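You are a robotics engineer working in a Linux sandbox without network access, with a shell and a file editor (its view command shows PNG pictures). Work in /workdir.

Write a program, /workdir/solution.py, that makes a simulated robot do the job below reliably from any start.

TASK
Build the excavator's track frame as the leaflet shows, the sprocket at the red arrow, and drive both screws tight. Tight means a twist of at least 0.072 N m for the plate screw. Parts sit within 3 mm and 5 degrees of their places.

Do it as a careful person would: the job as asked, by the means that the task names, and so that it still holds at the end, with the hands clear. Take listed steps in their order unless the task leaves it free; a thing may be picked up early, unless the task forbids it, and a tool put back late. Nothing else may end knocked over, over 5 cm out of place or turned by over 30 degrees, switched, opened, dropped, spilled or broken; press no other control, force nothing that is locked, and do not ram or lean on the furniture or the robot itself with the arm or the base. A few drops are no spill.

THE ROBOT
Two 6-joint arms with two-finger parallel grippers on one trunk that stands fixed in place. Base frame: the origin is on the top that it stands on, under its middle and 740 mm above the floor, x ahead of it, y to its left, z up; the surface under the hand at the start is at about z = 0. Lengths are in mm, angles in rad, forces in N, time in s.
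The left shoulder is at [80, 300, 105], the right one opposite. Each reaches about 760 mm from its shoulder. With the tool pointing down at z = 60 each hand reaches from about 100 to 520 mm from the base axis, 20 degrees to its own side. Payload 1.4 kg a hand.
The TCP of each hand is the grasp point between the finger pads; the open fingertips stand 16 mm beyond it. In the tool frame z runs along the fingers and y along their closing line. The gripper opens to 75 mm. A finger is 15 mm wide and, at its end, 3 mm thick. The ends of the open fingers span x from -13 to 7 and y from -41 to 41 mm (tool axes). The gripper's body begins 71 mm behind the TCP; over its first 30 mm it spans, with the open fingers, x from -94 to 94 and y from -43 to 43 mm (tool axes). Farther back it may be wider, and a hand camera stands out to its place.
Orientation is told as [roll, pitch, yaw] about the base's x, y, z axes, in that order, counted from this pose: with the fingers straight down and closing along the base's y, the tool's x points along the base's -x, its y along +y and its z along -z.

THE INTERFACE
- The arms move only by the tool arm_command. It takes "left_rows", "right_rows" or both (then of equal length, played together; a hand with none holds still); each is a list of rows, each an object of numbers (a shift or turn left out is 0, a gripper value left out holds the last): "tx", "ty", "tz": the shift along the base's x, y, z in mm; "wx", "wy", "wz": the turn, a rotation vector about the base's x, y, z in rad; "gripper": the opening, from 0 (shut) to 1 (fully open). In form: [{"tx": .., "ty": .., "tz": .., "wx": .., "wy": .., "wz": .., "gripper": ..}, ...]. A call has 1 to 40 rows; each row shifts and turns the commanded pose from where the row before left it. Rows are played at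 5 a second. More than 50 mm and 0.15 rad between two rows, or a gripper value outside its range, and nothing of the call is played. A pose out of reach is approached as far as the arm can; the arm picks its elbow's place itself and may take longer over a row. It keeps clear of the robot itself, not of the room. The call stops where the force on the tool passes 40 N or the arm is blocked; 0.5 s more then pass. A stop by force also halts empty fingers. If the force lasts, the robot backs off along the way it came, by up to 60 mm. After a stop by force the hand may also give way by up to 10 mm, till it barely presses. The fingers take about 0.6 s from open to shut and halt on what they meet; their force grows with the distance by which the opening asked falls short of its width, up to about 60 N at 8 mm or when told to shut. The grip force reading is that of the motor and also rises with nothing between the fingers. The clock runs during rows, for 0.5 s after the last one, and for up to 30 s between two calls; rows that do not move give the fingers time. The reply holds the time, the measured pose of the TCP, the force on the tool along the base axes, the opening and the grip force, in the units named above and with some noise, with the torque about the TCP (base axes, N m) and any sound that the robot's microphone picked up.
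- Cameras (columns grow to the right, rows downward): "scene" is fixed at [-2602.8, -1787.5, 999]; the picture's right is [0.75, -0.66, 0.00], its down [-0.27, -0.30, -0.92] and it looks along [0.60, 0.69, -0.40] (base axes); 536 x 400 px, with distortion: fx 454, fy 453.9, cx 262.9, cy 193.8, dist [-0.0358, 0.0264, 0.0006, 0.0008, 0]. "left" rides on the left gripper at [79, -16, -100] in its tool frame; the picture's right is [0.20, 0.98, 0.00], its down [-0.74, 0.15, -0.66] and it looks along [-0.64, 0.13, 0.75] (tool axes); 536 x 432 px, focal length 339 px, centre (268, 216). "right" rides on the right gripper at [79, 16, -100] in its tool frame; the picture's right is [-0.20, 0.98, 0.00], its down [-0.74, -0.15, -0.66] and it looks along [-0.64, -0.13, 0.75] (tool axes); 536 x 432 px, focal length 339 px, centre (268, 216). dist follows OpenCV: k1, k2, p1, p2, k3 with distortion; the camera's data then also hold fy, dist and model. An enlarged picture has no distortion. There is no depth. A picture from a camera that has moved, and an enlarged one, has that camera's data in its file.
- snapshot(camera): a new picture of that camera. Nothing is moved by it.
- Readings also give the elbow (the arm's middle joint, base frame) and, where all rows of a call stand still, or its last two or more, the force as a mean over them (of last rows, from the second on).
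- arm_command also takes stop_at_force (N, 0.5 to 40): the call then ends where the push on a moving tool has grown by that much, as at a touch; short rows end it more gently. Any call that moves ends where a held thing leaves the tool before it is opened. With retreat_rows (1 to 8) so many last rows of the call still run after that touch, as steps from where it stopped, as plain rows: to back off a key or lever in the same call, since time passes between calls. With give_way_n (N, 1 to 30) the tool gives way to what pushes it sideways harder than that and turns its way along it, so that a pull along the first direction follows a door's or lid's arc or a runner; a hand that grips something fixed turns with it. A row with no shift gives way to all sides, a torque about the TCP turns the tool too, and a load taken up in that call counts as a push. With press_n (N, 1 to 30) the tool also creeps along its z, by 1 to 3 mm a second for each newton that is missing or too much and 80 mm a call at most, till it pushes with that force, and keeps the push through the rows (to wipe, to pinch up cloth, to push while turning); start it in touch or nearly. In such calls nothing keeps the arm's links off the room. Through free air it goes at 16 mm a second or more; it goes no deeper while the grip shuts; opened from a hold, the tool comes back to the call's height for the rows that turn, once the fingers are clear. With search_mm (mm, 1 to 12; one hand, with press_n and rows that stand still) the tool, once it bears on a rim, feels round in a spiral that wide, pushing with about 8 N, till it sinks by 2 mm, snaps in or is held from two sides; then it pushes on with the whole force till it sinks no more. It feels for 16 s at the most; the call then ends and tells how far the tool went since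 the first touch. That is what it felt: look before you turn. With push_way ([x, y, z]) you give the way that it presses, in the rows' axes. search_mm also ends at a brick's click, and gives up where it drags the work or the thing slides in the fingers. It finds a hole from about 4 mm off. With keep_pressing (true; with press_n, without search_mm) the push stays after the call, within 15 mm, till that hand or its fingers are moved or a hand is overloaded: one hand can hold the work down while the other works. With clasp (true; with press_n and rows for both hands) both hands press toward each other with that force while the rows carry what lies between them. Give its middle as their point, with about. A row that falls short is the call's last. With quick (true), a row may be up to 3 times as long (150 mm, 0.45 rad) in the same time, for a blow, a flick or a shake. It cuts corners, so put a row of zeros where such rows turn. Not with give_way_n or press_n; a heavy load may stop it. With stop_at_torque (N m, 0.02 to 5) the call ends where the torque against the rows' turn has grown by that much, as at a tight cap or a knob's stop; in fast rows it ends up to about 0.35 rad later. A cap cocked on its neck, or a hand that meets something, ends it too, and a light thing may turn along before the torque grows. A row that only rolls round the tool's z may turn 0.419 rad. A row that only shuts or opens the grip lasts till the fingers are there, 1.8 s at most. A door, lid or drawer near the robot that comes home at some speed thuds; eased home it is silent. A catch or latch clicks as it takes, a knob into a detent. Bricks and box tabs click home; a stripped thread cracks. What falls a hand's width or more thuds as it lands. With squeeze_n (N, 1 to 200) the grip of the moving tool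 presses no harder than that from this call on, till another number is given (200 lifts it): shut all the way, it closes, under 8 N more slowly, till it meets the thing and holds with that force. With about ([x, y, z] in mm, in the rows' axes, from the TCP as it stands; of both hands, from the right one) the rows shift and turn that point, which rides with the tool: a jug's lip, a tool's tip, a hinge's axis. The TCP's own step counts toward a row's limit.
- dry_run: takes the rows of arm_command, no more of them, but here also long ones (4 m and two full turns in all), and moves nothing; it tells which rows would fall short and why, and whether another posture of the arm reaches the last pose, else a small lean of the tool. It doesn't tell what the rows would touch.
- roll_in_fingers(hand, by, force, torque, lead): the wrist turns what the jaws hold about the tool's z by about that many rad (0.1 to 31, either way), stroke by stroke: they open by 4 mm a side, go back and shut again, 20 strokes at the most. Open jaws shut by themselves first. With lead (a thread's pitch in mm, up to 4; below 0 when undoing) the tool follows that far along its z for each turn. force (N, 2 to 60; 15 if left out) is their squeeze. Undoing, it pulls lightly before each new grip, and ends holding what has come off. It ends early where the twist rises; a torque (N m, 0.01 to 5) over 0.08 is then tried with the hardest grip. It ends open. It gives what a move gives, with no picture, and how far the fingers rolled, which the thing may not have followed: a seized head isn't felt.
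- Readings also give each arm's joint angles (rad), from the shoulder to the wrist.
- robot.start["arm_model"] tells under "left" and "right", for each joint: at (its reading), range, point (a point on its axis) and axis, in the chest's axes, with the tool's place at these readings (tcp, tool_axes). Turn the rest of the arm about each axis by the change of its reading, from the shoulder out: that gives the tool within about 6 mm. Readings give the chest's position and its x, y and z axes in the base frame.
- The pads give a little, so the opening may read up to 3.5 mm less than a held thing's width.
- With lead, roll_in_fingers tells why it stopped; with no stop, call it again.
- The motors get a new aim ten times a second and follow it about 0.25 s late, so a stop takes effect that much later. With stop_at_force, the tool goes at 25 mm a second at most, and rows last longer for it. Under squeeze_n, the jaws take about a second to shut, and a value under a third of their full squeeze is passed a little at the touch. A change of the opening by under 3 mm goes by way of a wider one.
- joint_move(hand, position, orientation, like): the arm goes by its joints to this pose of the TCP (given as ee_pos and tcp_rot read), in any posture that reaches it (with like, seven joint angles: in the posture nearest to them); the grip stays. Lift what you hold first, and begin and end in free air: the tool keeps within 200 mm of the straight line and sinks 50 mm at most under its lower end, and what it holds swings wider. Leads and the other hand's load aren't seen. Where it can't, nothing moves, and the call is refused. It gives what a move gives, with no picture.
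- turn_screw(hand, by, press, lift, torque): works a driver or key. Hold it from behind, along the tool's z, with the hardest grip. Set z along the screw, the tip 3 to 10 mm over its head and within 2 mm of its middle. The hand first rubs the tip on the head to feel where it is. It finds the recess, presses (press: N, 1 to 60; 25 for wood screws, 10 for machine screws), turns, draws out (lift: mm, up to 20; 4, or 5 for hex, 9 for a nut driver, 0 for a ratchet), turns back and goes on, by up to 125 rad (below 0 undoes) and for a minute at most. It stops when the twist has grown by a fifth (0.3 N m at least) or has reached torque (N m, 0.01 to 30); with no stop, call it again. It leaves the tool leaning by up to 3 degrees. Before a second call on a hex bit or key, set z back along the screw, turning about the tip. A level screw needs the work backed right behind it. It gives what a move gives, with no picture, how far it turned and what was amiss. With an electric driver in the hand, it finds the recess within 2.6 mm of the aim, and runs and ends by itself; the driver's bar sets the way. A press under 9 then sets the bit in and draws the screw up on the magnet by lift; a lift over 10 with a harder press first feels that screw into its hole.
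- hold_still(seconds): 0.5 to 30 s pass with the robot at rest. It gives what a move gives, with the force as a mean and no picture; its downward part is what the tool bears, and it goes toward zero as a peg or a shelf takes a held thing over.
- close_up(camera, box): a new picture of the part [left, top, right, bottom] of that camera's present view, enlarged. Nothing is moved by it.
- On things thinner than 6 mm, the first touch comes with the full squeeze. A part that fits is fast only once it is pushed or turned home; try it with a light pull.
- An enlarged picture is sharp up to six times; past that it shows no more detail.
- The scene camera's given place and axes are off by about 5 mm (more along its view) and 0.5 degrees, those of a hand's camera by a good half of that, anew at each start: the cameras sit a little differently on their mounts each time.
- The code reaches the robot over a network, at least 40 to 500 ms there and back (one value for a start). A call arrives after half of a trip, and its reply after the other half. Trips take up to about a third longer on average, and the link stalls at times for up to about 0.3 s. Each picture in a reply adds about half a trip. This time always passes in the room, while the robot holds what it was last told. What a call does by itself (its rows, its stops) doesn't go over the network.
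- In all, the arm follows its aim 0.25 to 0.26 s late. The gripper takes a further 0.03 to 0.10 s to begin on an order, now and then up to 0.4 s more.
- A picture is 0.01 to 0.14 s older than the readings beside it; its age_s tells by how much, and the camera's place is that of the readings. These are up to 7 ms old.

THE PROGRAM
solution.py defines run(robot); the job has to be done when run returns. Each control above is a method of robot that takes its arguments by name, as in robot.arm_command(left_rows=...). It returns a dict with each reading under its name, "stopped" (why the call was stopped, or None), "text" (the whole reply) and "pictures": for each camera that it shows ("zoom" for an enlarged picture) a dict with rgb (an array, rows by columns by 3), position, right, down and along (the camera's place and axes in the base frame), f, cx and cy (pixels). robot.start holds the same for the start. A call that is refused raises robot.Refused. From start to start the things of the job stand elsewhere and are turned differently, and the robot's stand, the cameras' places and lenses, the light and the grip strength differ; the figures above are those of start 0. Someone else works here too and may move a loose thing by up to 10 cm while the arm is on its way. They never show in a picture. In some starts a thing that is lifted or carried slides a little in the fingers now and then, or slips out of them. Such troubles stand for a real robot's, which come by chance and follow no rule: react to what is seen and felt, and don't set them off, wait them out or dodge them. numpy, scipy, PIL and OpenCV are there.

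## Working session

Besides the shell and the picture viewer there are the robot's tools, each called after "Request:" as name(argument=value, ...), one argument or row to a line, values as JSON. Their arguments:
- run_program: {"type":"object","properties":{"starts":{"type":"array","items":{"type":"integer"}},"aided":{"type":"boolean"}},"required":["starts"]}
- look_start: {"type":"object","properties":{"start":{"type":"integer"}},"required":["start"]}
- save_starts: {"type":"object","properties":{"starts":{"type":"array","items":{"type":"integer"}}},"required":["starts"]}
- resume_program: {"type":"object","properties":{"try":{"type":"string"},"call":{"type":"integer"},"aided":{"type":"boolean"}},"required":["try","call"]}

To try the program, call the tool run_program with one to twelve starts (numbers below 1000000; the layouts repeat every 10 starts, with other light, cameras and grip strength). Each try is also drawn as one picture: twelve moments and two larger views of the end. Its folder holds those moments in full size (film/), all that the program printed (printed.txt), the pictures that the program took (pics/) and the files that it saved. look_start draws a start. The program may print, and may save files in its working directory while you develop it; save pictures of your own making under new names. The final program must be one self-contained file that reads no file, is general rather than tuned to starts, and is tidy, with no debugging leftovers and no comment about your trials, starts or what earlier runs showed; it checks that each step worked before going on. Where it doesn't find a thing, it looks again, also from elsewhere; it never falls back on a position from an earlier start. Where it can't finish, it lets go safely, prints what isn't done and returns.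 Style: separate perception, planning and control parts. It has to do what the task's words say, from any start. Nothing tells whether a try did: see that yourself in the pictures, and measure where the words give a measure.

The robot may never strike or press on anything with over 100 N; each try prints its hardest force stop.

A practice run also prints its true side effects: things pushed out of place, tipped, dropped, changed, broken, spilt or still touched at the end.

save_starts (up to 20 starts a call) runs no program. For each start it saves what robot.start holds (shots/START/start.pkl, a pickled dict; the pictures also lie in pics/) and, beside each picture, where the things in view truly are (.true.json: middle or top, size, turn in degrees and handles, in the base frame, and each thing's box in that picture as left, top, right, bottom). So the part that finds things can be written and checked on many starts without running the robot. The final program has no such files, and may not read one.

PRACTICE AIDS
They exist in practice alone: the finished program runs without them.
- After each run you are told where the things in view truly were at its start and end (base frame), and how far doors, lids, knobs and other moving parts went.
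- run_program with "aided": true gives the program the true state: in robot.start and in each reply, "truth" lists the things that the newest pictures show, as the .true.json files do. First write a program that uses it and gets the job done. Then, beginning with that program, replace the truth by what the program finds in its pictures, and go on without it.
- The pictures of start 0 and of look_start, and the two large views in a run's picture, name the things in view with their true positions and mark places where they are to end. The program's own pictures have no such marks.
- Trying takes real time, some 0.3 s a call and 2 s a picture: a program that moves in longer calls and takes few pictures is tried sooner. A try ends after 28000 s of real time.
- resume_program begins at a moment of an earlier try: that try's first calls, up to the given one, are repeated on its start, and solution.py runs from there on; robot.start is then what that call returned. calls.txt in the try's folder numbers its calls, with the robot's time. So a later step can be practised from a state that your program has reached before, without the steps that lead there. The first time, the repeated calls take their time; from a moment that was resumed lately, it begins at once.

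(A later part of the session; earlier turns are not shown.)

```bash
cd /workdir; cat src/i_job.py
```

```text
from h_bench import *
# ======================================================================================================
# Control: picking parts up and getting them to where they belong
# ======================================================================================================


def poised(load, tool, foot, axis=UP):
    """The pose close to that of the tool in which the load stands along the axis with its foot at that point."""
    return upright(tool @ load.pose, foot, axis) @ inverse(load.pose)


class Mode(Enum):
    DIRECT = "carried straight to its place"
    RELAY = "carried to a spot on the way there"
    SHOVE = "pushed out of a place where it can't be gripped"


@dataclass
class Route:
    """What a hand does next to get a part to its place."""
    hand: Hand
    thing: Thing
    transfer: Transfer
    merit: float
    mode: Mode = Mode.DIRECT


class Handler(Scout):
    """Picks loose parts up, sets them down and hands them on from arm to arm."""

    def __init__(self, robot):
        super().__init__(robot)
        self.hand, self.grasp, self.last_place = self.hands[0], None, None
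        self.setbacks_with_load = 0

    def approach(self, hand, grasp):
        self.hand, self.grasp = hand, grasp
        self.travel(hand, grasp.postures[0], grasp.opening)

    def reach_for(self, hand, thing, grasp):
        """Brings the hand down to a grasp at a part, following what the camera shows; returns the correction."""
        shape, standing, correction = thing.shape, not (thing.lies or thing.propped), pose()
        turns = shape.turns if standing else np.radians(np.arange(-24, 25, 6)) if thing.lies else (0.0,)
        sheets = [(sheet.shape, sheet.pose) for sheet in self.bench.sheets]
        self.last_place = thing.middle
        self.approach(hand, grasp)
        self.bench.forget(thing.middle)
        for height, reach, within in ((45, 20, 3.0), (6, 4, 0.5)):
            middle = thing.middle
            hand.go(raised_to(correction @ grasp.tool, thing.hull[:, 2].max() + height), 12, within)
            view = hand.look(middle, 2 * (max(shape.radius, 12 * thing.lies) + reach) + 25)
            fit = (fit_propped if thing.propped else fit_lying)([view], shape, thing.pose, reach, turns, sheets)
            if not fit.good:
                self.bench.miss(thing)
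                raise Setback(f"the {shape.name} isn't where it was seen")
            swing = turn(UP * (top_heading(fit.pose) - top_heading(thing.pose)) * thing.lies)
            thing.pose = upright(fit.pose, fit.pose[:3, 3]) if standing else fit.pose
            correction = shifted(turned_about(middle, swing), thing.middle - middle) @ correction
        left = hand.lower(correction @ grasp.tool)
        if left > 3:
            raise Setback(f"something is in the way at the {shape.name}")
        if left < -1.5:
            hand.settle(correction @ grasp.tool, 1.8)
        return correction

    def pick(self, hand, thing, grasp):
        self.reach_for(hand, thing, grasp)
        held = inverse(hand.tool) @ thing.pose
        held[1, 3] -= apply(held, UP * thing.shape.grip_level)[1]
        hand.grip(55 if thing.shape is SCREW else 30)
        hand.load, self.setbacks_with_load = Thing(thing.shape, held), 0
        if not hand.holds:
            raise Setback(f"the fingers missed the {thing.shape.name}")
        if thing.shape is SCREW and not thing.lies:
            hand.draw_out(SCREW_LENGTH)
        hand.rise()

    def shove(self, hand, thing, transfer):
        """Pushes a part over the table; it then has to be found anew."""
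        correction = self.reach_for(hand, thing, transfer.pick)
        first, last = correction @ transfer.pick.tool, correction @ transfer.put.tool
        hand.line(last, 4)
        hand.line(shifted(last, 6 * unit((first - last)[:3, 3]) + 2 * UP), 4)
        hand.rise(stride=6)

    def measure_load(self, hand, others=(), keep_depth=False):
        """Measures how the part sits between the fingers; returns the picture."""
        shape = hand.load.shape
        view = hand.look(apply(hand.carried, UP * shape.height / 3), 2 * shape.radius + 34)
        fit = fit_held(view, shape, hand.carried, others)
        if not fit.good:
            raise Setback(f"the {shape.name} isn't seen between the fingers")
        seen = at_distance(fit.pose, view.eye, norm(hand.carried[:3, 3] - view.eye)) if keep_depth else fit.pose
        hand.load.pose = inverse(view.tool) @ seen
        return view

    def set_down(self, hand, grasp):
        """Sets the load on the table at that grasp; it then has to be found anew."""
        def aim(height):
            return shifted(grasp.tool, (height - apply(grasp.tool @ load.pose, load.shape.hull)[:, 2].min()) * UP)

        load = hand.load
        self.approach(hand, grasp)
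        hand.go(aim(8), 10, 1.0)
        hand.lower(aim(-0.5), lean=3.0)
        self.last_place = hand.carried[:3, 3]
        hand.open(pick_opening(load.shape))
        hand.rise(stride=6)

    def spots(self, near):
        """Free places on the table where a part can be left for either arm, the handiest first."""
        spots = self.bench.free_spots(38)
        reach = [np.abs(np.linalg.norm(spots - hand.arm.base, axis=1) - 330) for hand in self.ready]
        return spots[np.argsort(np.max(reach, axis=0) + 0.1 * np.linalg.norm(spots - near, axis=1))][:90:3]

    def put_aside(self, hand):
        """Leaves the load on a free place, standing if it can."""
        for lean, spot in itertools.product((hand.load.shape.safe_lean, np.pi), self.spots(hand.carried[:3, 3])):
            if put := plan_put(hand.arm, hand.load, spot, self.columns(hand), lean):
                return self.set_down(hand, put)
        raise Setback(f"there is no place to leave the {hand.load.shape.name}")

    def transfer(self, hand, thing, foot, lean=0.0):
        if hand.arm.radius(thing.middle) > REACH:
            return None
        self.make_ready(hand, pick_opening(thing.shape))
        return plan_transfer(hand.arm, thing, foot, self.columns_around(hand, thing), self.columns(hand, foot), lean)

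    def direct_route(self, things, foot):
        """The best route that brings one of these parts straight to that point, or None."""
        best = None
        for hand in self.ready:
            if not (best and best.merit > FAIR_MERIT):
                transfers = [(thing, self.transfer(hand, thing, foot)) for thing in things]
                best = best_of([best] + [Route(hand, thing, way, way.merit) for thing, way in transfers if way])
        return best

    def relay_route(self, things, foot):
        """The best route that first leaves one of these parts where it is taken on from more easily, or None."""
        self.park()
        best, spots = None, self.spots(foot)
        onward = ((spot, self.direct_route([Thing(things[0].shape, pose(spot))], foot)) for spot in spots[:12])
        for spot, route in itertools.islice(((spot, route) for spot, route in onward if route), 4):
            for hand, thing in itertools.product(self.ready, things):
                if way := self.transfer(hand, thing, spot, thing.shape.safe_lean * thing.lies):
                    best = best_of([best, Route(hand, thing, way, rating(way.merit, route.merit) - RELAY_COST,
                                                Mode.RELAY)])
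            if best and best.merit > FAIR_MERIT - RELAY_COST:
                break
        for spot, hand, thing in itertools.product(spots[:8], self.ready, things):
            if thing.lies and not (best and best.merit > FAIR_MERIT - 2 * RELAY_COST):
                way = plan_turning(hand.arm, thing, spot, self.columns_around(hand, thing))
                best = best_of([best, way and Route(hand, thing, way, way.merit - 2 * RELAY_COST, Mode.RELAY)])
        return best

    def slanted_route(self, things, foot):
        """The best route that takes one of these parts out of a cramped place with a slanted grasp, or None."""
        best = None
        for hand, thing in itertools.product(self.ready, things):
            if thing.shape in SLIM_PARTS and not thing.lies and hand.arm.radius(thing.middle) < REACH:
                self.make_ready(hand, pick_opening(thing.shape))
                if way := plan_slanted(hand.arm, thing, self.spots(foot), self.columns_around(hand, thing)):
                    best = best_of([best, Route(hand, thing, way, way.merit - RELAY_COST, Mode.RELAY)])
        return best

    def shoving_route(self, things):
        """The best route that pushes one of these parts to where it has more room, or None."""
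        best = None
        for hand, thing in itertools.product(self.ready, things):
            if not (best and best.merit > FAIR_MERIT) and hand.arm.radius(thing.middle) < REACH:
                self.make_ready(hand, thing.column[2])
                if way := plan_shove(hand.arm, thing, self.columns_around(hand, thing)):
                    best = best_of([best, Route(hand, thing, way, way.merit, Mode.SHOVE)])
        return best

    def route(self, things, foot):
        """The best route for one of these parts, or None; without a fair one the second arm is called in."""
        best = self.direct_route(things, foot)
        if not (best and best.merit > FAIR_MERIT):
            best = best_of([best, self.relay_route(things, foot)])
        if not (best and best.merit > FAIR_MERIT - RELAY_COST) and len(self.ready) < len(self.hands):
            self.prepare(self.hands[1])
            return self.route(things, foot)
        if not (best and best.merit > POOR_MERIT):
            best = best_of([best, self.slanted_route(things, foot), self.shoving_route(things)])
        return best if best and best.merit > LEAST_MERIT else None

    def follow(self, route):
        if route.mode is Mode.SHOVE:
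            return self.shove(route.hand, route.thing, route.transfer)
        self.pick(route.hand, route.thing, route.transfer.pick)
        if route.mode is Mode.RELAY:
            self.set_down(route.hand, route.transfer.put)

    def fetch(self, shape, foot):
        """Gets a part of that shape into a hand, over that point; returns the hand and the grasp that sets it there."""
        bench = self.bench
        for _ in range(7):
            if load := self.hand.load:
                usable = load.shape is shape and self.setbacks_with_load < 3
                if put := usable and plan_put(self.hand.arm, load, foot, self.columns(self.hand, foot)):
                    self.approach(self.hand, put)
                    return self.hand, put
                self.put_aside(self.hand)
            self.take_stock([shape], self.last_place)
            if shape in bench.lacking() and self.last_place is not None:
                self.look_for_stray(shape, self.last_place)
            things = [thing for thing in bench.loose if thing.shape is shape]
            things = [thing for thing in things if thing.floor or thing.propped] or things
            if not things:
                bench.doubt()
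                raise Setback(f"no {shape.name} is to be seen", weight=3)
            if route := self.route(things, foot):
                self.follow(route)
            else:
                bench.mistaken += [thing.hull for thing in things]
                bench.loose = [thing for thing in bench.loose if thing not in things]
        raise Setback(f"no {shape.name} can be brought to its place", weight=2)


# ======================================================================================================
# The job
# ======================================================================================================

PATIENCE = 8


class Builder(Handler):
    """Takes the leaflet's steps in their order."""

    def steps(self):
        """Each step as its name and the function that takes it."""
        yield "finding the frame and the parts", self.survey
        for number, seat in enumerate(SEATS, 1):
            yield f"fitting part {number} ({seat.shape.name})", partial(self.mount, seat)
        yield "laying the side plate on", self.lay_plate
        for number, post in enumerate(POSTS, 1):
            yield f"setting screw {number}", partial(self.set_screw, post)
        for number, post in enumerate(POSTS, 1):
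            yield f"driving screw {number}", partial(self.drive_screw, post)
        yield "trying screw 1 once more", partial(self.drive_screw, POSTS[0])

    def build(self):
        """Takes all steps; returns the names of those that aren't done."""
        steps = list(self.steps())
        while steps and self.persist(*steps[0]):
            steps.pop(0)
        self.withdraw()
        return [name for name, _ in steps]

    def persist(self, name, step):
        patience = PATIENCE
        while patience > 0:
            try:
                if patience < PATIENCE:
                    self.recover()
                step()
                self.grasp = None
                return True
            except Setback as setback:
                print(f"Setback in {name}: {setback}")
                patience -= setback.weight
        return False

    def free_hands(self):
        """Opens fingers that are down and hold nothing, and lifts both hands."""
        for hand in self.hands:
            hand.rest()
            if not hand.holds and apply(hand.tool, FINGERTIP)[2] < TRAVEL_LEVEL - 10:
                hand.open(min(hand.opening + 6, FULL_OPENING))
            hand.load = hand.load if hand.holds else None
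            hand.rise(stride=5)

    def recover(self):
        """Gets clear after a setback, and looks where the frame and the plate are now."""
        bench = self.bench
        if self.grasp:
            self.hand.arm.failed.append(self.grasp.postures[-1])
        self.grasp = None
        if self.hand.load:
            self.last_place = self.hand.carried[:3, 3]
            self.setbacks_with_load += 1
            if self.hand.load.shape is PLATE:
                bench.plate = Thing(PLATE, levelled(self.hand.carried, REST_LEVEL))
        self.free_hands()
        if self.hand.load and self.hand.load.shape is PLATE:
            self.put_plate_back(self.hand)
        if self.hand in self.ready:
            for sheet in bench.sheets[bench.plate_on:]:
                self.find_again(self.hand, sheet)

    def withdraw(self):
        """Leaves what a hand still holds on the table, and parks both arms."""
        with suppress(Setback):
            self.free_hands()
            if self.hand.load and self.hand.load.shape is PLATE:
                self.put_plate_back(self.hand)
            elif self.hand.load:
                self.put_aside(self.hand)
        with suppress(Setback):
            self.park()

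    def survey(self):
        if not self.ready:
            self.unfold()
        for hand in self.hands:
            if len(self.bench.sheets) < 2 or not self.ready:
                self.prepare(hand)
        if len(self.bench.sheets) < 2:
            raise Setback("the frame or the side plate isn't to be seen")
        self.take_stock(PARTS)

    def measure(self, hand, sheet, close=None):
        """Measures the frame or the plate under the hand, in a wide picture and a close one from the same place."""
        others = [(hand.load.shape, hand.carried)] if hand.load else []
        views = [hand.look()] + [close] * bool(close)
        fit = fit_lying(views, sheet.shape, sheet.pose, 10, np.radians(np.arange(-4.5, 5, 1.5)), others)
        if not fit.good:
            raise Setback(f"the {sheet.shape.name} isn't where it was")
        self.bench.note(sheet, fit.pose)

    def let_go_near(self, point):
        """Whether the last part left the fingers over that point."""
        return not self.hand.load and self.last_place is not None and norm((self.last_place - point)[:2]) < 25

    def mount(self, seat):
        """Puts a part on its seat, unless one that slipped has landed there."""
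        frame = self.bench.frame
        frame.pose = levelled(frame.pose, 0.0)
        point = apply(frame.pose, (*seat.at, seat.level))
        if not (self.let_go_near(point) and self.is_seated(self.hand, seat)):
            self.slide_on(*self.fetch(seat.shape, point), seat)
            if not self.is_seated(self.hand, seat):
                raise Setback(f"the {seat.shape.name} isn't down on its seat")
        self.bench.fill(seat)

    def slide_on(self, hand, put, seat):
        """Slides the part in the hand down its pin."""
        def aim(level):
            return poised(hand.load, put.tool, apply(frame.pose, (*seat.at, level)), frame.pose[:3, 2])

        frame = self.bench.frame
        hand.go(aim(seat.pin_top + 14), 8, 1.5)
        self.measure(hand, frame, self.measure_load(hand))
        hand.go(aim(seat.pin_top + 3), 8, 0.6)
        for _ in range(5):
            hand.go(aim(seat.entry + 3), 4, 0.5)
            self.measure(hand, frame, self.measure_load(hand))
            hand.settle(aim(seat.entry + 2))
            if hand.lower(aim(seat.entry - 5), 1.5, within=0.7) < 1:
                break
        else:
            raise Setback(f"the {seat.shape.name} doesn't go over its pin")
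        hand.lower(aim(seat.level + 0.5), 5.0)
        self.last_place = hand.carried[:3, 3]
        hand.open(release_opening(seat.shape))
        hand.rise(55, 8)

    def is_seated(self, hand, seat):
        """Looks whether a part is down on that seat; one that is stuck on the pin counts as loose."""
        bench, frame = self.bench, self.bench.frame
        point = apply(frame.pose, (*seat.at, seat.level + 14))
        bench.forget(point)
        for _ in self.stations(hand, point):
            close = hand.look(point, 2 * seat.shape.radius + 50)
            self.measure(hand, frame, close)
            others = [(other.shape, frame.pose @ other.pose) for other in bench.filled if other.at != seat.at]
            fit = fit_on_pin(close, seat.shape, frame.pose @ seat.pose, (0, 4, 8, 13, 18, 23), others)
            if fit.good:
                hand.rise()
                stuck = apply(inverse(frame.pose), fit.pose[:3, 3])[2] > seat.level + 4
                bench.loose += [Thing(seat.shape, fit.pose)] * int(stuck)
                return not stuck
        return False

    def lift_plate(self):
        """Lifts the side plate with a hand that can also lay it on; returns that hand."""
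        bench, plate = self.bench, self.bench.plate
        seat = levelled(bench.frame.pose, POST_TOP)
        for hand in self.hands:
            if hand not in self.ready:
                self.prepare(hand)
            self.make_ready(hand, PLATE_OPENING)
            hold = plan_plate_hold(hand.arm, plate.pose, seat, self.columns(hand, plate=False))
            if hold is not None:
                break
        else:
            raise Setback("no arm can both lift the side plate and lay it on")
        self.hand = hand
        self.travel(hand, above(hand.arm, plate.pose @ hold), PLATE_OPENING)
        for height in (28, 10):
            hand.go(shifted(plate.pose @ hold, (height + 2) * UP), 10, 0.6)
            self.measure(hand, plate)
        if hand.lower(plate.pose @ hold) > 2.5:
            raise Setback("something is in the way at the side plate")
        held = inverse(hand.tool) @ plate.pose
        hand.grip(60)
        hand.load = Thing(PLATE, held)
        if not hand.holds:
            raise Setback("the fingers missed the side plate")
        bench.plate, bench.rest = None, plate.pose if bench.rest is None else bench.rest
        hand.rise(stride=6)
        return hand

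    def put_plate_back(self, hand):
        """Lays the side plate in the hand on its rest again."""
        bench = self.bench
        bench.plate, tool = None, bench.rest @ inverse(hand.load.pose)
        self.travel(hand, above(hand.arm, tool))
        hand.go(shifted(tool, 10 * UP), 8, 1.0)
        hand.lower(tool)
        hand.open(PLATE_OPENING)
        bench.plate = Thing(PLATE, bench.rest)
        hand.rise()

    def lay_plate(self):
        """Lays the side plate over all pins, arrow over arrow, after sighting the frame past it from the sides."""
        def aim(level, aside=0.0):
            return frame.pose @ pose((0, aside, level)) @ inverse(hand.load.pose)

        def roomy(aside):
            grasp = judge_grasp(hand.arm, aim(48, aside), PLATE_WIDTH, columns, 50)
            balls = grasp and arm_balls(hand.arm, grasp.postures[1], PLATE_WIDTH, load_balls(PLATE, hand.load.pose))
            return grasp and clearance(balls, columns) > 6 and keeps_clear(hand.arm, grasp.postures)

        frame, hand = self.bench.frame, self.lift_plate()
        frame.pose, columns = levelled(frame.pose, 0.0), self.columns(hand)
        sides = [next(filter(roomy, side * np.array([75, 60, 45, 36, 28])), None) for side in (-1, 1)]
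        sides = list(filter(None, sides)) or [0.0]
        self.travel(hand, above(hand.arm, aim(48, sides[0])))
        for _ in range(3):
            hand.rise(48)
            seen = []
            for aside in sides:
                hand.line(aim(48, aside), 15)
                hand.rest()
                self.measure_plate_in_hand(hand)
                with suppress(Setback):
                    self.measure(hand, frame)
                    seen.append(frame.pose)
            if not seen:
                raise Setback("the track frame isn't seen past the side plate")
            frame.pose = nudged(seen[0], difference(seen[-1], seen[0]) / 2)
            hand.line(aim(44), 10)
            for _ in range(3):
                hand.go(aim(AXLE_TOP + 3), 4, 0.4)
                if hand.lower(aim(POST_TOP), 1.5, within=0.7) < 2:
                    return self.release_plate(hand)
        raise Setback("the side plate doesn't go over the pins")

    def measure_plate_in_hand(self, hand):
        view = hand.look()
        guess = search(view, PLATE, hand.carried, 12, np.radians(np.arange(-4, 5)))[0]
        fit = refine([view], PLATE, guess, [3] * 3 + [0.04] * 3)
        if not fit.good:
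            raise Setback("the side plate isn't seen between the fingers")
        hand.load.pose = inverse(view.tool) @ fit.pose

    def release_plate(self, hand):
        bench = self.bench
        bench.plate = Thing(PLATE, hand.carried)
        hand.open(PLATE_OPENING)
        hand.rise(stride=8)
        self.measure(hand, bench.plate)
        off = difference(bench.plate.pose, bench.frame.pose @ pose(POST_TOP * UP))
        if off[2] > 3.5 or norm(off[:2]) > 3:
            raise Setback("the side plate isn't down on the posts")
        bench.plate_on = True

    def set_screw(self, post):
        """Sets a screw into its post, unless one that slipped has landed there."""
        point = apply(self.bench.plate.pose, (*post, -2))
        if not (self.let_go_near(point) and self.stands_in_hole(self.hand, post)):
            self.insert_screw(*self.fetch(SCREW, point), post)
            if not self.stands_in_hole(self.hand, post):
                raise Setback("the screw doesn't stand in its hole")

    def insert_screw(self, hand, put, post):
        """Feels for the plate with the screw in the hand, then sinks it through the hole."""
        def aim(height, aside=0.0):
            return poised(hand.load, put.tool, apply(plate.pose, (post[0], post[1] + aside, PLATE_THICKNESS + height)))

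        def height_of(point):
            return apply(inverse(plate.pose), point)[2] - PLATE_THICKNESS

        plate = self.bench.plate
        hand.go(aim(8, -6), 8, 1.0)
        self.measure(hand, plate, self.measure_load(hand))
        if not judge_grasp(hand.arm, aim(0), SCREW_OPENING, self.columns(hand, apply(plate.pose, (*post, 0))), 55):
            raise Setback("the screw sits too crooked between the fingers")
        hand.line(aim(3, -6), 8)
        if not hand.touch_down(12):
            raise Setback("the screw doesn't meet the plate")
        view = self.measure_load(hand)
        self.measure(hand, plate, view)
        foot = hand.carried[:3, 3]
        distance = norm(foot - view.eye) * height_of(view.eye) / (height_of(view.eye) - height_of(foot))
        hand.load.pose = inverse(hand.tool) @ at_distance(hand.carried, view.eye, distance)
        for _ in range(10):
            hand.play([-2.5 * SINK])
            hand.line(aim(2.5), 3)
            self.measure(hand, plate, self.measure_load(hand, keep_depth=True))
            hand.settle(aim(1.5), 0.5)
            hand.play([SINK * (height_of(hand.carried[:3, 3]) + 2.5) / 4] * 4)
            hand.play([SINK])
            if height_of(hand.carried[:3, 3]) < -1.5:
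                hand.lower(aim(SCREW_TRAVEL - SCREW_LENGTH), 2.0, 3.0)
                held, jutting = hand.load.pose, lowest_corner(hand.tool) - hand.carried[2, 3]
                self.measure_load(hand, [(PLATE, plate.pose)], keep_depth=True)
                if height_of(hand.carried[:3, 3]) < -np.clip(jutting / 2, 1.5, 3):
                    break
                hand.load.pose = held
                hand.play([-2.5 * SINK] * 2)
        else:
            raise Setback("the screw doesn't go into its hole")
        self.last_place = hand.carried[:3, 3]
        hand.open(SCREW_OPENING)
        hand.line(shifted(hand.tool, 6 * UP), 3)

    def stands_in_hole(self, hand, post):
        """Looks whether a screw stands in that post, and notes how high."""
        for _ in self.stations(hand, apply(self.bench.plate.pose, (*post, PLATE_THICKNESS))):
            gap = self.gap_under_head(hand, post, (SCREW_TRAVEL, 7, 9))
            if gap is not None:
                hand.rise()
                self.bench.screwed[post] = gap
                return True
        return False

    def gap_under_head(self, hand, post, guesses):
        """Measures the plate and how high a screw's head stands over it; None where the screw isn't seen."""
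        plate = self.bench.plate
        close = hand.look(apply(plate.pose, (*post, PLATE_THICKNESS + guesses[0])), 40)
        self.measure(hand, plate, close)
        home = plate.pose @ pose((*post, PLATE_THICKNESS - SCREW_LENGTH))
        fit = fit_on_pin(close, SCREW, home, guesses, [(PLATE, plate.pose)])
        return float(fit.pose[2, 3] - home[2, 3]) if fit.good else None

    def drive_screw(self, post):
        """Turns a screw in with the fingertips, stroke by stroke, until twice in a row its twist stops the hand."""
        def over_post(height):
            return apply(plate.pose, (*post, PLATE_THICKNESS + height))

        def grip_height():
            return max(bench.screwed[post] - 0.5, 1.0)

        bench, plate = self.bench, self.bench.plate
        for hand in self.ready:
            self.make_ready(hand, SCREW_OPENING)
            first, last = plan_stroke(hand.arm, over_post(1), self.columns(hand, over_post(1)))
            if first - last > 0.5:
                break
        else:
            raise Setback("no hand has room to turn the screw")
        self.hand, rotation, stops = hand, hand_rotation(first), 0
        self.travel(hand, above(hand.arm, tips_at(over_post(0), rotation)), SCREW_OPENING)
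        hand.go(tips_at(over_post(14), rotation), 10, 1.5)
        self.measure(hand, plate)
        for _ in range(int(60 / (first - last)) + 6):
            hand.go(tips_at(over_post(grip_height() + 1), rotation), 3, 1.5)
            gap = self.gap_under_head(hand, post, [bench.screwed[post]])
            bench.screwed[post] = bench.screwed[post] if gap is None else gap
            if stops >= 2 and bench.screwed[post] < 1:
                return hand.rise()
            hand.settle(tips_at(over_post(grip_height()), rotation), 0.7)
            if hand.push > 5:
                hand.play([-SINK])
            hand.grip(42)
            if hand.opening < 5:
                raise Setback("the fingers missed the screw's head")
            stopped = hand.twirl(over_post(grip_height()), first, last, 0.05 if stops else 0.14, stop_at_torque=0.1)
            stops = stops + 1 if stopped else 0
            reached = first - 1.6 + wrap(hand_yaw(hand.tool) - first + 1.6)
            bench.screwed[post] = max(0.0, bench.screwed[post] - SCREW_PITCH * (first - reached) / (2 * np.pi))
            hand.open(SCREW_OPENING)
            hand.play([-3 * SINK])
            hand.twirl(over_post(grip_height() + 3), reached, first)
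        raise Setback("the screw doesn't get tight")


def run(robot):
    undone = Builder(robot).build()
    print("Not done: " + "; ".join(undone) + "." if undone else "The track frame is built and both screws are tight.")
```

```bash
cd /workdir; cat src/h_bench.py src/d_fit.py
```

```text
from g_hand import *
# ======================================================================================================
# Control: getting about over the bench and keeping track of what stands on it
# ======================================================================================================


class Bench:
    """What is known of the things on the table."""

    def __init__(self):
        self.frame = self.plate = self.rest = None
        self.loose, self.filled, self.screwed, self.plate_on = [], [], {}, False
        self.map, self.accounted, self.missed, self.mistaken = TableMap(), [], [], []
        self.clutter = np.zeros((0, 4))

    @property
    def sheets(self):
        return [sheet for sheet in (self.frame, self.plate) if sheet]

    def lacking(self):
        """The shapes of which too few are known."""
        needed = [seat.shape for seat in SEATS if seat not in self.filled] + [SCREW] * (len(POSTS) - len(self.screwed))
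        known = [thing.shape for thing in self.loose]
        return [shape for shape in PARTS if known.count(shape) < needed.count(shape)]

    def fill(self, seat):
        self.filled.append(seat)
        self.frame.shape = Frame(self.filled)

    def note(self, sheet, place):
        """Notes where the frame or the plate lies; once the plate is on, the frame goes with it."""
        sheet.pose = place
        if self.plate_on:
            self.frame.pose = levelled(place, 0.0)

    def forget(self, point):
        """Takes the loose part at that point off the list."""
        self.loose = [thing for thing in self.loose if norm((thing.middle - point)[:2]) > 8]

    def enter(self, thing):
        """Lists a loose part in place of those that it overlaps, unless one of them was seen better."""
        rivals = [other for other in self.loose
                  if norm((thing.middle - other.middle)[:2]) < 4 + max(thing.shape.radius, other.shape.radius)]
        if all(thing.evidence > other.evidence for other in rivals):
            self.loose = [other for other in self.loose if other not in rivals] + [thing]

    def miss(self, thing):
        """Notes that a part wasn't found from close by; the second time, what was taken for it is ruled out."""
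        if any(norm(thing.middle - point) < 8 for point in self.missed):
            self.mistaken.append(thing.hull)
        self.missed.append(thing.middle)

    def doubt(self):
        """Has everything on the table looked at afresh in the next search."""
        self.mistaken.clear()
        for thing in self.loose:
            thing.evidence = 0.0

    def floor_at(self, point):
        """The level of the plate, the frame or the table at that point."""
        for sheet, top in ((self.plate, PLATE_THICKNESS), (self.frame, SHEET)):
            if sheet and SHEET_AREA.distance(apply(inverse(sheet.pose), point) * (1, 1, 0)) < 2:
                return sheet.pose[2, 3] + top
        return 0.0

    def known(self):
        """The frame, the plate and the parts that are open to view."""
        if self.plate_on:
            fitted = [Thing(SCREW, self.plate.pose @ pose((*post, PLATE_THICKNESS - SCREW_LENGTH + gap)))
                      for post, gap in self.screwed.items()]
        else:
            fitted = [Thing(seat.shape, self.frame.pose @ seat.pose) for seat in self.filled]
        return self.sheets + fitted + self.loose

    def nooks(self, near):
        """Points all over the frame and the plate and around that point, the nearest to it first."""
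        points = [apply(sheet.pose, (x, y, 5)) for sheet in self.sheets[self.plate_on:]
                  for x in range(-135, 136, 45) for y in (-23, 23)]
        around = [np.array([near[0] + x, near[1] + y, 5]) for x in (-45, 0, 45) for y in (-45, 0, 45)]
        points += [point for point in around if all(norm((point - other)[:2]) > 20 for other in points)]
        return sorted(points, key=lambda point: norm((point - near)[:2]))

    def remap(self):
        self.accounted += [thing.hull for thing in self.loose + self.sheets]
        self.clutter = self.map.clutter(self.accounted)

    def columns(self, without=None, plate=True):
        """All that stands on the table as upright columns, except for the one at the given point."""
        columns = [thing.column for thing in self.loose]
        if self.frame:
            columns += [(*apply(self.frame.pose, (pin.x, pin.y, 0))[:2], pin.radius, pin.top + 1)
                        for pin in self.frame.shape.solids]
            columns += [(*apply(self.frame.pose, (*post, 0))[:2], SCREW.radius, 42) for post in self.screwed]
            columns += [(x, y, 4, SHEET) for x, y, _ in apply(self.frame.pose, sheet_rim(10) * (0.97, 0.86, 1))]
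        if self.plate and plate:
            columns += [(x, y, 10, z + PLATE_THICKNESS)
                        for x, y, z in apply(self.plate.pose, sheet_rim(12) * (0.93, 0.64, 1))]
        if self.rest is not None:
            columns += [(*apply(self.rest, (x, 0, 0))[:2], 21, REST_LEVEL) for x in range(-45, 46, 15)]
        columns = np.reshape(columns, (-1, 4))
        if without is not None:
            columns = columns[np.linalg.norm(columns[:, :2] - without[:2], axis=1) > 3]
        return np.vstack([columns, self.clutter, MAST])

    def free_spots(self, radius):
        """Points of the bare table that have this much room around them."""
        roomy = morph(self.map.bare, cv2.MORPH_ERODE, 2 * radius / MAP_CELL)
        points, columns = MAP[::6, ::6][roomy[::6, ::6]], self.columns()
        gaps = np.hypot(points[:, :1] - columns[:, 0], points[:, 1:2] - columns[:, 1]) - columns[:, 2]
        return points[gaps.min(1) > radius]


class Scout:
    """Takes the arms from place to place, calibrates them and finds things."""

    def __init__(self, robot):
        self.hands = [Hand(robot, "right"), Hand(robot, "left")]
        self.bench = Bench()
        self.colours = {}

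    @property
    def ready(self):
        """The hands that have been calibrated."""
        return [hand for hand in self.hands if hand in self.colours]

    def columns(self, hand, without=None, plate=True):
        """What is in this hand's way while the other one is parked."""
        other = self.hands[hand is self.hands[0]].arm
        balls = arm_balls(other, PARKED, 0)[-len(BODY_BALLS) - len(LINK_BALLS):]
        arm = balls[:, [0, 1, 3, 2]] + np.outer(balls[:, 3], (0, 0, 0, 1))
        return np.vstack([self.bench.columns(without, plate), arm]
                         + [ARM_BASE + (*each.arm.base, 0) for each in self.hands])

    def columns_around(self, hand, thing):
        """What is in this hand's way at a loose part, apart from what that part rests on."""
        columns = self.columns(hand, thing.middle)
        return columns[columns[:, 3] > thing.floor + 3 * bool(thing.floor)]

    def unfold(self):
        for hand in self.hands:
            hand.swing([np.r_[hand.q[0], FOLDED[1:]], PARKED], 0)

    def park(self, but=None):
        for hand in self.hands:
            if hand is not but and np.abs(hand.q - PARKED).max() > 0.1:
                self.swing(hand, PARKED)

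    def make_ready(self, hand, opening):
        """Parks the other arm and sets the fingers, as the robot judges a move by how both stand now."""
        self.park(but=hand)
        if not hand.load and abs(hand.opening - opening) > 2:
            hand.open(opening)

    def travel(self, hand, q, opening=None):
        self.park(but=hand)
        self.swing(hand, q, opening)

    def swing(self, hand, q, opening=None):
        if q is None:
            raise Setback(f"the {hand.side} arm doesn't reach there")
        load = load_balls(hand.load.shape, hand.load.pose) if hand.load else ()
        opening = None if hand.load else opening
        ways = plan_ways(hand.arm, hand.q, q, max(hand.opening, opening or 0), self.columns(hand), load)
        way = next(filter(hand.would_pass, ways), None)
        if way is None:
            raise Setback(f"the {hand.side} arm has no free way")
        hand.swing(way, opening)

    def look_from(self, hand, q, point=None, width=None):
        self.travel(hand, q, 0)
        hand.rest()
        return hand.look(point, width)

    def overlook(self, hand, q, sharply=False):
        """A picture from high above, and the hulls of the robot in it."""
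        self.travel(hand, q, 0)
        hand.rest()
        return hand.look_sharply() if sharply else hand.look(), robot_hulls([(each.arm, each.q) for each in self.hands])

    def prepare(self, hand):
        """Shows a hand the table and calibrates its arm by the arms' feet, the frame and the side plate."""
        bench, sightings, unmeasured = self.bench, [], []
        pictures = [self.overlook(hand, q) for q in NEAR_OVERLOOKS]
        colour = TableColour([view for view, _ in pictures])
        for view, _ in pictures:
            sightings += self.landmarks(view, colour, unmeasured)
        for q in FAR_OVERLOOKS:
            if not (bench.frame and (bench.plate or bench.rest is not None)):
                pictures.append(self.overlook(hand, q))
                sightings += self.landmarks(pictures[-1][0], colour, unmeasured)
        learn(hand.arm, sightings, unmeasured)
        for view, hulls in pictures:
            view.update()
            bench.map.add(Overview(view, colour, hulls))
        bench.remap()
        for sheet, count in zip(bench.sheets[bench.plate_on:], (8, 5) if unmeasured else (5, 5)):
            points = [apply(sheet.pose, (x, 0, 5)) for x in (0, -50, 50, 20, -20)]
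            views = plan_views(hand.arm, points, self.columns(hand), 35)
            for q, point in most_telling(hand.arm, views, working_postures(hand.arm), count):
                with suppress(Setback):
                    view = self.look_from(hand, q, point, 240)
                    fit = fit_sheet_freely(view, sheet.shape, sheet.pose)
                    if fit.share > 0.7:
                        sightings.append(Sighting(view, sheet, fit))
            learn(hand.arm, sightings, unmeasured)
        bench.remap()
        self.colours[hand] = colour

    def landmarks(self, view, colour, unmeasured):
        """The sightings in a picture from above; sheets that are found for the first time join the unmeasured."""
        bench, sightings = self.bench, []
        for shape, fit in find_sheets(view, colour) if not bench.filled else []:
            name, level = ("frame", 0.0) if shape is FRAME else ("plate", REST_LEVEL)
            if getattr(bench, name) is None:
                setattr(bench, name, Thing(shape, levelled(fit.pose, level)))
                unmeasured.append(getattr(bench, name))
            if norm(difference(fit.pose, getattr(bench, name).pose) * (1, 1, 0, 0, 0, 300)) < 90:
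                sightings.append(Sighting(view, getattr(bench, name), fit))
        for thing in ([Thing(ARM_FOOT, pose(hand.arm.base)) for hand in self.hands]
                      + bench.sheets[-1:] * bool(bench.filled)):
            if len(view.outline(thing.shape, thing.pose)[0]) > 30:
                fit = fit_sheet_freely(view, thing.shape, thing.pose)
                if fit.share > 0.85 and fit.count > 30:
                    sightings.append(Sighting(view, thing, fit))
        return sightings

    def scan(self, hand, q):
        """Brings what is known of the loose parts up to date with what is seen from there."""
        bench = self.bench
        view, hulls = self.overlook(hand, q, sharply=True)
        overview = Overview(view, self.colours[hand], hulls)
        bench.map.add(overview)
        scale = view.eye[2] / view.f
        sheets = [sheet.hull for sheet in bench.sheets]
        odd, clear = overview.odd_pixels(sheets), overview.open_to_view() & ~covered(view, sheets, 3 / scale)
        for thing in list(bench.loose):
            there = covered(view, [thing.hull])
            if (there.any() and clear[there].all() and view.in_picture(view.pixels(thing.hull)).all()
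                    and not odd[there].any()):
                bench.loose.remove(thing)
        odd &= ~covered(view, [thing.hull for thing in bench.loose if thing.evidence > 0.7] + bench.mistaken, 6 / scale)
        while spot := thickest_spot(view, odd):
            pixel, patch = spot
            odd_point = view.on_level(pixel, 10)
            thing = None
            if min(each.arm.radius(odd_point) for each in self.hands) < REACH:
                close = hand.look(odd_point, 100)
                thing = identify(close, overview.colour, close.pixels(odd_point),
                                 8 + 0.6 * scale * patch.sum() ** 0.5, sheets)
            if thing:
                bench.enter(thing)
                explained = covered(view, [thing.hull], 6 / scale)
                patch = explained if (explained & patch).any() else patch
            odd &= ~patch

    def take_stock(self, shapes, near=None):
        """Looks over the table, beginning near that point, until all needed parts of these shapes are known."""
        def distance(hand, q):
            return 0 if near is None else norm((hand.arm.real_at(q)[:3, 3] - near)[:2])

        for hand in sorted(self.hands,
                           key=lambda hand: near is not None and (hand not in self.ready, hand.arm.radius(near))):
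            for overlooks in (NEAR_OVERLOOKS[::-1], FAR_OVERLOOKS[::-1]):
                for q in sorted(overlooks, key=lambda q: distance(hand, q)):
                    if set(shapes) & set(self.bench.lacking()):
                        if hand not in self.ready:
                            self.prepare(hand)
                        self.scan(hand, q)
        self.bench.remap()

    def look_for_stray(self, shape, near):
        """Looks closely at the places where a dropped part is missed from high above, beginning near that point."""
        bench, points = self.bench, self.bench.nooks(near)
        while points:
            hand = min(self.ready, key=lambda hand: abs(hand.arm.radius(points[0]) - 250))
            first, view = points[0], next(self.looks_at(hand, points[0], 230), None)
            seen = [view and norm(point - first) < 70 and view.in_sight(circle_edge(*point, 30, 8)[:, :3]).all()
                    for point in points]
            seen[0] = True
            for point in itertools.compress(points, seen) if view else ():
                close = hand.look(point, 2 * (shape.radius + STRAY_REACH) + 20)
                thing = identify_stray(close, shape, point, bench.floor_at, bench.known())
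                if thing and all(norm(thing.middle - hull.mean(0)) > 8 for hull in bench.mistaken):
                    return bench.enter(thing)
            points = [point for point, done in zip(points, seen) if not done]

    def looks_at(self, hand, point, distance):
        """Pictures of that point from about that far, each from another side."""
        views = plan_views(hand.arm, [point], self.columns(hand), 25, (distance, 0.75 * distance))
        for q, _ in views[:3] + views[3::7]:
< truncated lines 291-330 >
...array([picture["cx"], picture["cy"]]) - 0.5
        self.arm, self.opening = arm, opening
        self.posture = arm.posture(q)
        self.reading = read_camera(picture) @ inverse(arm.given_mount)
        lab = cv2.cvtColor(self.rgb.astype(np.float32) / 255, cv2.COLOR_RGB2Lab) * np.float32([1, 1.3, 1.3])
        self.lab = cv2.GaussianBlur(lab, (0, 0), 0.7)
        self.gripper = gripper_solids(round(opening))
        self.update()

    def update(self):
        """Places the camera by the arm's present calibration."""
        self.tool = self.arm.real(self.posture, self.reading)
        self.camera = self.tool @ self.arm.camera_on_tool
        self.eye = self.camera[:3, 3]

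    def pixels(self, points):
        local = (np.asarray(points, float) - self.eye) @ self.camera[:3, :3]
        return local[..., :2] / np.maximum(local[..., 2:], 1.0) * self.f + self.centre

    def rays(self, pixels):
        flat = (np.asarray(pixels, float) - self.centre) / self.f
        return unit(np.concatenate([flat, np.ones_like(flat[..., :1])], -1) @ self.camera[:3, :3].T)

    def on_level(self, pixels, z):
        rays = self.rays(pixels)
        return self.eye + rays * (z - self.eye[2]) / np.minimum(rays[..., 2:], -1e-3)

    def in_picture(self, pixels, border=3):
        return np.all((pixels > border) & (pixels < np.array(self.rgb.shape[1::-1]) - 1 - border), -1)

    def in_sight(self, points, others=(), margin=0.7):
        """Which points lie in the picture, hidden neither by the gripper nor by the other (shape, pose) things."""
        seen = self.in_picture(self.pixels(points))
        for solids, place in [(self.gripper, self.tool)] + [(shape.solids, place) for shape, place in others]:
            back = inverse(place)
            seen &= unhidden(apply(back, points), apply(back, self.eye), solids, margin)
        return seen

    def outline(self, shape, place, others=()):
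        """The shape's edge points as seen here: their places in the room and the picture, and their normals."""
        edges = shape.edges(apply(inverse(place), self.eye))
        points, tangents = apply(place, edges[:, :3]), edges[:, 3:] @ place[:3, :3].T
        if shape is not FINGERTIPS:
            seen = self.in_sight(points, others)
            points, tangents = points[seen], tangents[seen]
        pixels = self.pixels(points)
        return points, pixels, unit(self.pixels(points + 0.1 * tangents) - pixels)[:, ::-1] * (1, -1)

    def edge_peaks(self, pixels, normals, reach):
        """Along each normal: the offsets of the colour steps, and their strengths."""
        offsets = np.arange(-reach - 2, reach + 3)
        tangents = normals[:, ::-1] * (1, -1)
        grid = (pixels[:, None, None] + normals[:, None, None] * offsets[:, None, None]
                + tangents[:, None, None] * np.array([-1.3, 0, 1.3])[:, None])
        colours = cv2.remap(self.lab, grid.reshape(len(pixels), -1, 2).astype(np.float32), None, cv2.INTER_LINEAR,
                            borderMode=cv2.BORDER_REPLICATE).reshape(len(pixels), len(offsets), 3, 3).mean(2)
        slope = np.linalg.norm(colours[:, 2:] - colours[:, :-2], axis=2) / 2
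        before, at, after = slope[:, :-2], slope[:, 1:-1], slope[:, 2:]
        peak = (at >= before) & (at > after) & (at > 0.6)
        between = (before - after) / np.minimum(2 * (before - 2 * at + after), -1e-9)
        return offsets[2:-2] + np.where(peak, between, 0), np.where(peak, at, 0)

    @cached_property
    def edge_field(self):
        """Edge strength and direction at each pixel, as the two parts of a doubled angle."""
        lab = cv2.GaussianBlur(self.lab, (0, 0), 0.8)
        gx, gy = cv2.Sobel(lab, -1, 1, 0) / 8, cv2.Sobel(lab, -1, 0, 1) / 8
        xx, yy, xy = (gx * gx).sum(2), (gy * gy).sum(2), (gx * gy).sum(2)
        gain = 1 / (xx + yy + 1.5 ** 2)
        return [cv2.GaussianBlur(part * gain, (0, 0), 1.0) for part in (xx - yy, 2 * xy)]

    def ignore(self, mask):
        """Leaves the edges in this part of the picture out of later searches."""
        self.edge_field = [np.where(mask, np.float32(0), part) for part in self.edge_field]

    def match(self, pixels, normals, reach):
        """How well these edge points meet the picture's edges at each shift of up to reach pixels."""
        size = 2 * reach + 1
        pixels = pixels.round().astype(int)
        corner = pixels.min(0)
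        span = pixels.max(0) - corner + 1
        total = np.zeros((size, size), np.float32)
        weights = (normals[:, 0] ** 2 - normals[:, 1] ** 2, 2 * normals[:, 0] * normals[:, 1])
        for part, weight in zip(self.edge_field, weights):
            kernel = np.zeros(span[::-1], np.float32)
            np.add.at(kernel, tuple((pixels - corner).T[::-1]), weight)
            window = cv2.warpAffine(part, np.float32([[1, 0, reach - corner[0]], [0, 1, reach - corner[1]]]),
                                    tuple(int(n) for n in span + size - 1), flags=cv2.INTER_NEAREST)
            total += cv2.matchTemplate(window, kernel, cv2.TM_CCORR)
        return total / len(pixels)


@dataclass
class Fit:
    pose: np.ndarray
    share: float = 0.0
    count: int = 0
    information: np.ndarray = None
    least_share: float = 0.0

    @property
    def good(self):
        return self.share > 0.55 and self.count > 20


def search(view, shape, guess, reach, turns=(0.0,), scales=(1.0,), others=(), level=False):
    """The pose within reach (mm) of the guess at which the shape's edges best meet the picture's.

    The guess is swung about the camera, or with level it slides over the table; it is tried at each turn about
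    the line of sight (the upright, with level) and at each scale.
    """
    points = view.outline(shape, guess, others)[0]
    if len(points) < 10:
        return guess, 0.0
    middle = points.mean(0)
    sight = middle - view.eye
    reach = int(np.ceil(reach * view.f / norm(sight)))
    best = (guess, -1.0)
    for angle, scale in itertools.product(turns, scales):
        centre = view.eye + sight / scale
        tried = shifted(turned_about(middle, turn((UP if level else unit(sight)) * angle)) @ guess, centre - middle)
        points, pixels, normals = view.outline(shape, tried, others)
        if len(points) < 10:
            continue
        scores = view.match(pixels, normals, reach)
        row, column = np.unravel_index(scores.argmax(), scores.shape)
        if scores[row, column] > best[1]:
            pixel = view.pixels(centre) + (column - reach, row - reach)
            move = (pose(view.on_level(pixel, centre[2]) - centre) if level
                    else turned_about(view.eye, turn_between(unit(sight), view.rays(pixel))))
            best = (move @ tried, float(scores[row, column]))
    return best


def refine(views, shape, guess, spread, others=(), widths=(4, 2.5, 1.5, 1, 0.8), expected=None):
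    """Draws the shape's edges onto those in the pictures.

    spread tells how far (shifts and turns along the room's axes) the pose may lie from the expected one.
    """
    expected = guess if expected is None else expected
    prior = np.diag(1 / np.square(spread)) if np.ndim(spread) == 1 else np.linalg.inv(spread)
    place = guess
    for width in widths:
        rows, misses, strengths, directions = [], [], [], []
        for view in views:
            points, pixels, normals = view.outline(shape, place, others)
            if not len(points):
                continue
            offsets, strength = view.edge_peaks(pixels, normals, int(2.5 * width) + 1)
            liking = np.sqrt(np.minimum(strength, 10)) * np.exp(-offsets ** 2 / (2 * (1.5 * width) ** 2))
            chosen = np.arange(len(points)), liking.argmax(1)
            local = (points - view.eye) @ view.camera[:3, :3]
            pull = np.column_stack([normals, -(normals * local[:, :2]).sum(1) / local[:, 2]])
            pull = (pull * view.f / local[:, 2:]) @ view.camera[:3, :3].T
            rows.append(np.hstack([pull, np.cross(points - place[:3, 3], pull)]))
            misses.append(offsets[chosen])
            strengths.append(strength[chosen])
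            directions.append(normals)
        if not rows:
            return Fit(guess, information=prior)
        jacobian, miss, strength = np.vstack(rows), np.concatenate(misses), np.concatenate(strengths)
        away, step = difference(place, expected), np.zeros(6)
        for _ in range(5):
            weight = np.minimum(strength, 3) / 3 / (1 + ((miss - jacobian @ step) / (0.7 * width + 0.3)) ** 2) ** 2
            information = jacobian.T @ (jacobian * weight[:, None])
            step = np.linalg.solve(information + prior, jacobian.T @ (weight * miss) - prior @ away)
        place = nudged(place, step)
    met = (np.abs(miss - jacobian @ step) < 1.2) & (strength > 0)
    facing = (np.vstack(directions) @ [np.cos(SIDES_OF_EDGES), np.sin(SIDES_OF_EDGES)]) ** 4
    return Fit(place, float(met.mean()), int(met.sum()), information, float((met @ facing / (facing.sum(0) + 1)).min()))


def fit_sheet_freely(view, shape, guess, others=()):
    """The pose of the frame or the plate in a picture of an arm whose calibration can't be trusted yet."""
    spread = [20] * 3 + [0.1] * 3
    guess = search(view, shape, guess, 10 + 0.16 * norm(guess[:3, 3] - view.eye), np.radians(np.arange(-9, 10, 1.5)),
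                   (0.9, 0.95, 1, 1.05, 1.1), others)[0]
    guess = refine([view], shape, guess, spread, others, (5, 3, 2, 1.2)).pose
    guess = search(view, shape, guess, 6, np.radians([-1, 0, 1]), (0.98, 1, 1.02), others)[0]
    return refine([view], shape, guess, spread, others, (3, 2, 1.2, 0.8, 0.8))


def fit_lying(views, shape, guess, reach, turns, others=()):
    """The pose of a thing that rests level near the guess, searched in the first picture and refined in all."""
    guess = search(views[0], shape, guess, reach, turns, others=others, level=True)[0]
    return refine(views, shape, guess, [5, 5, 1.0, 0.006, 0.006, 0.1], others)


def fit_propped(views, shape, guess, reach, turns, others=()):
    """The pose of a part that leans on something, about as the guess does."""
    guess = search(views[0], shape, guess, reach, turns, level=True)[0]
    fit = refine(views, shape, guess, [5, 5, 5, 0.15, 0.15, 0.15], others, (8, 6, 4, 2.5, 1.5))
    return refine(views, shape, fit.pose, [3, 3, 3, 0.1, 0.1, 0.1], others)


def fit_held(view, shape, guess, others=()):
    """The pose of a part between the fingers, where it may have slid or swung; a screw may also be cocked sideways."""
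    ahead, across = view.tool[:3, 0], view.tool[:3, 1]
    cocks = (0, -0.2, 0.2) if shape is SCREW else (0,)
    spread = np.zeros((6, 6))
    spread[:3, :3] = 2.0 ** 2 * np.eye(3) - (2.0 ** 2 - (0.5 + 7 * max(cocks)) ** 2) * np.outer(across, across)
    spread[3:, 3:] = 0.02 ** 2 * np.eye(3) + sum(np.outer(axis, axis)
                                                 for axis in (0.04 * across, 0.4 * max(cocks) * ahead, guess[:3, 2]))
    best = None
    for swing, cock in itertools.product((0, -0.15, 0.15, -0.3, 0.3), cocks):
        swung = turned_about(apply(guess, UP * shape.height * 0.7), turn(across * swing + ahead * cock)) @ guess
        found = search(view, shape, swung, 5, others=others)[0]
        fit = refine([view], shape, found, spread, others, (5, 3.5, 2.5, 1.5, 1, 0.8),
                     pose(found[:3, 3], swung[:3, :3]))
        if best is None or fit.share > best.share + 0.03 + 0.15 * abs(swing):
            best = fit
        if best.share > 0.8:
            break
    return best


def fit_on_pin(view, shape, seat, heights, others=()):
    """The pose of a part on a pin or in a hole, where it may be stuck at about one of these heights over its seat."""
    fits = []
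    for height in heights:
        guess = shifted(seat, height * UP)
        found = search(view, shape, guess, 2.5, shape.turns, others=others, level=True)[0]
        free = refine([view], shape, found, [1, 1, 3, 0.05, 0.05, 1], others).pose
        on_axis = pose(guess[:3, 3], found[:3, :3])
        fits.append(refine([view], shape, free, [0.4, 0.4, 3, 0.02, 0.02, 1], others, (1.2, 0.8, 0.8), on_axis))
        if fits[-1].share > 0.8:
            break
    return max(fits, key=lambda fit: fit.share)


def camera_mount(view):
    """The camera's pose on the tool, as a picture of the open fingertips shows it."""
    guess = search(view, FINGERTIPS, view.tool, 10, np.radians([-1, 0, 1]), np.arange(0.92, 1.09, 0.02))[0]
    fit = refine([view], FINGERTIPS, guess, [10] * 3 + [0.006] * 3, widths=(2, 1.2, 0.8, 0.8))
    return shifted(view.arm.mount, FINGERTIP - apply(inverse(view.tool) @ fit.pose, FINGERTIP))


class Sighting:
    """A thing's pose relative to the camera of one picture, and how sure that is."""

    def __init__(self, view, thing, fit):
        self.view, self.thing = view, thing
        self.relative = inverse(view.camera) @ fit.pose
        centre, size = fit.pose[:3, 3], thing.shape.radius
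        lever = np.eye(6)
        lever[:3, 3:] = np.cross(centre - apply(view.tool, (0, 0, -130)), np.eye(3)).T
        play = lever @ np.diag(np.square([0.25] * 3 + [0.002] * 3)) @ lever.T
        depth = np.r_[(centre - view.eye) * 0.15 / size, 0, 0, 0]
        lean = np.diag(np.square([0, 0, 0] + [0.4 / size] * 3))
        noise = np.linalg.inv(fit.information + 1e-4 * np.eye(6)) + play + np.outer(depth, depth) + lean
        self.whiten = np.linalg.inv(np.linalg.cholesky(noise))


def learn(arm, sightings, unmeasured):
    """Calibrates the arm by its sightings, and with it measures where the unmeasured things lie on their levels.

    Returns for each sighting how many standard deviations of it stay unexplained.
    """
    count, level_moves = len(arm.errors), np.eye(6)[:, [0, 1, 5]]
    prior = np.diag(np.r_[1 / arm.ERROR_SPREAD ** 2, [1e-6] * 3 * len(unmeasured)])
    for attempt in range(7):
        normal, gradient, unexplained = prior.copy(), prior[:, :count] @ (arm.USUAL_ERRORS - arm.errors), []
        for sighting in sightings:
            view = sighting.view
            view.update()
            seen = view.camera @ sighting.relative
            miss = sighting.whiten @ difference(sighting.thing.pose, seen)
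            jacobian = sighting.whiten @ np.hstack([arm.sensitivity(view.posture, view.tool, seen[:3, 3])]
                                                   + [-level_moves * (thing is sighting.thing) for thing in unmeasured])
            unexplained.append(norm(miss) / 6 ** 0.5)
            weight = 1 / (1 + (unexplained[-1] / 2.5) ** 2) if attempt > 1 else 1.0
            normal += weight * jacobian.T @ jacobian
            gradient += weight * jacobian.T @ miss
        step = np.linalg.solve(normal, gradient)
        arm.errors = arm.errors + step[:count]
        for thing, move in zip(unmeasured, step[count:].reshape(-1, 3)):
            thing.pose = nudged(thing.pose, level_moves @ move)
    arm.certainty = np.linalg.inv(np.linalg.inv(normal)[:count, :count])
    return np.array(unexplained)
```

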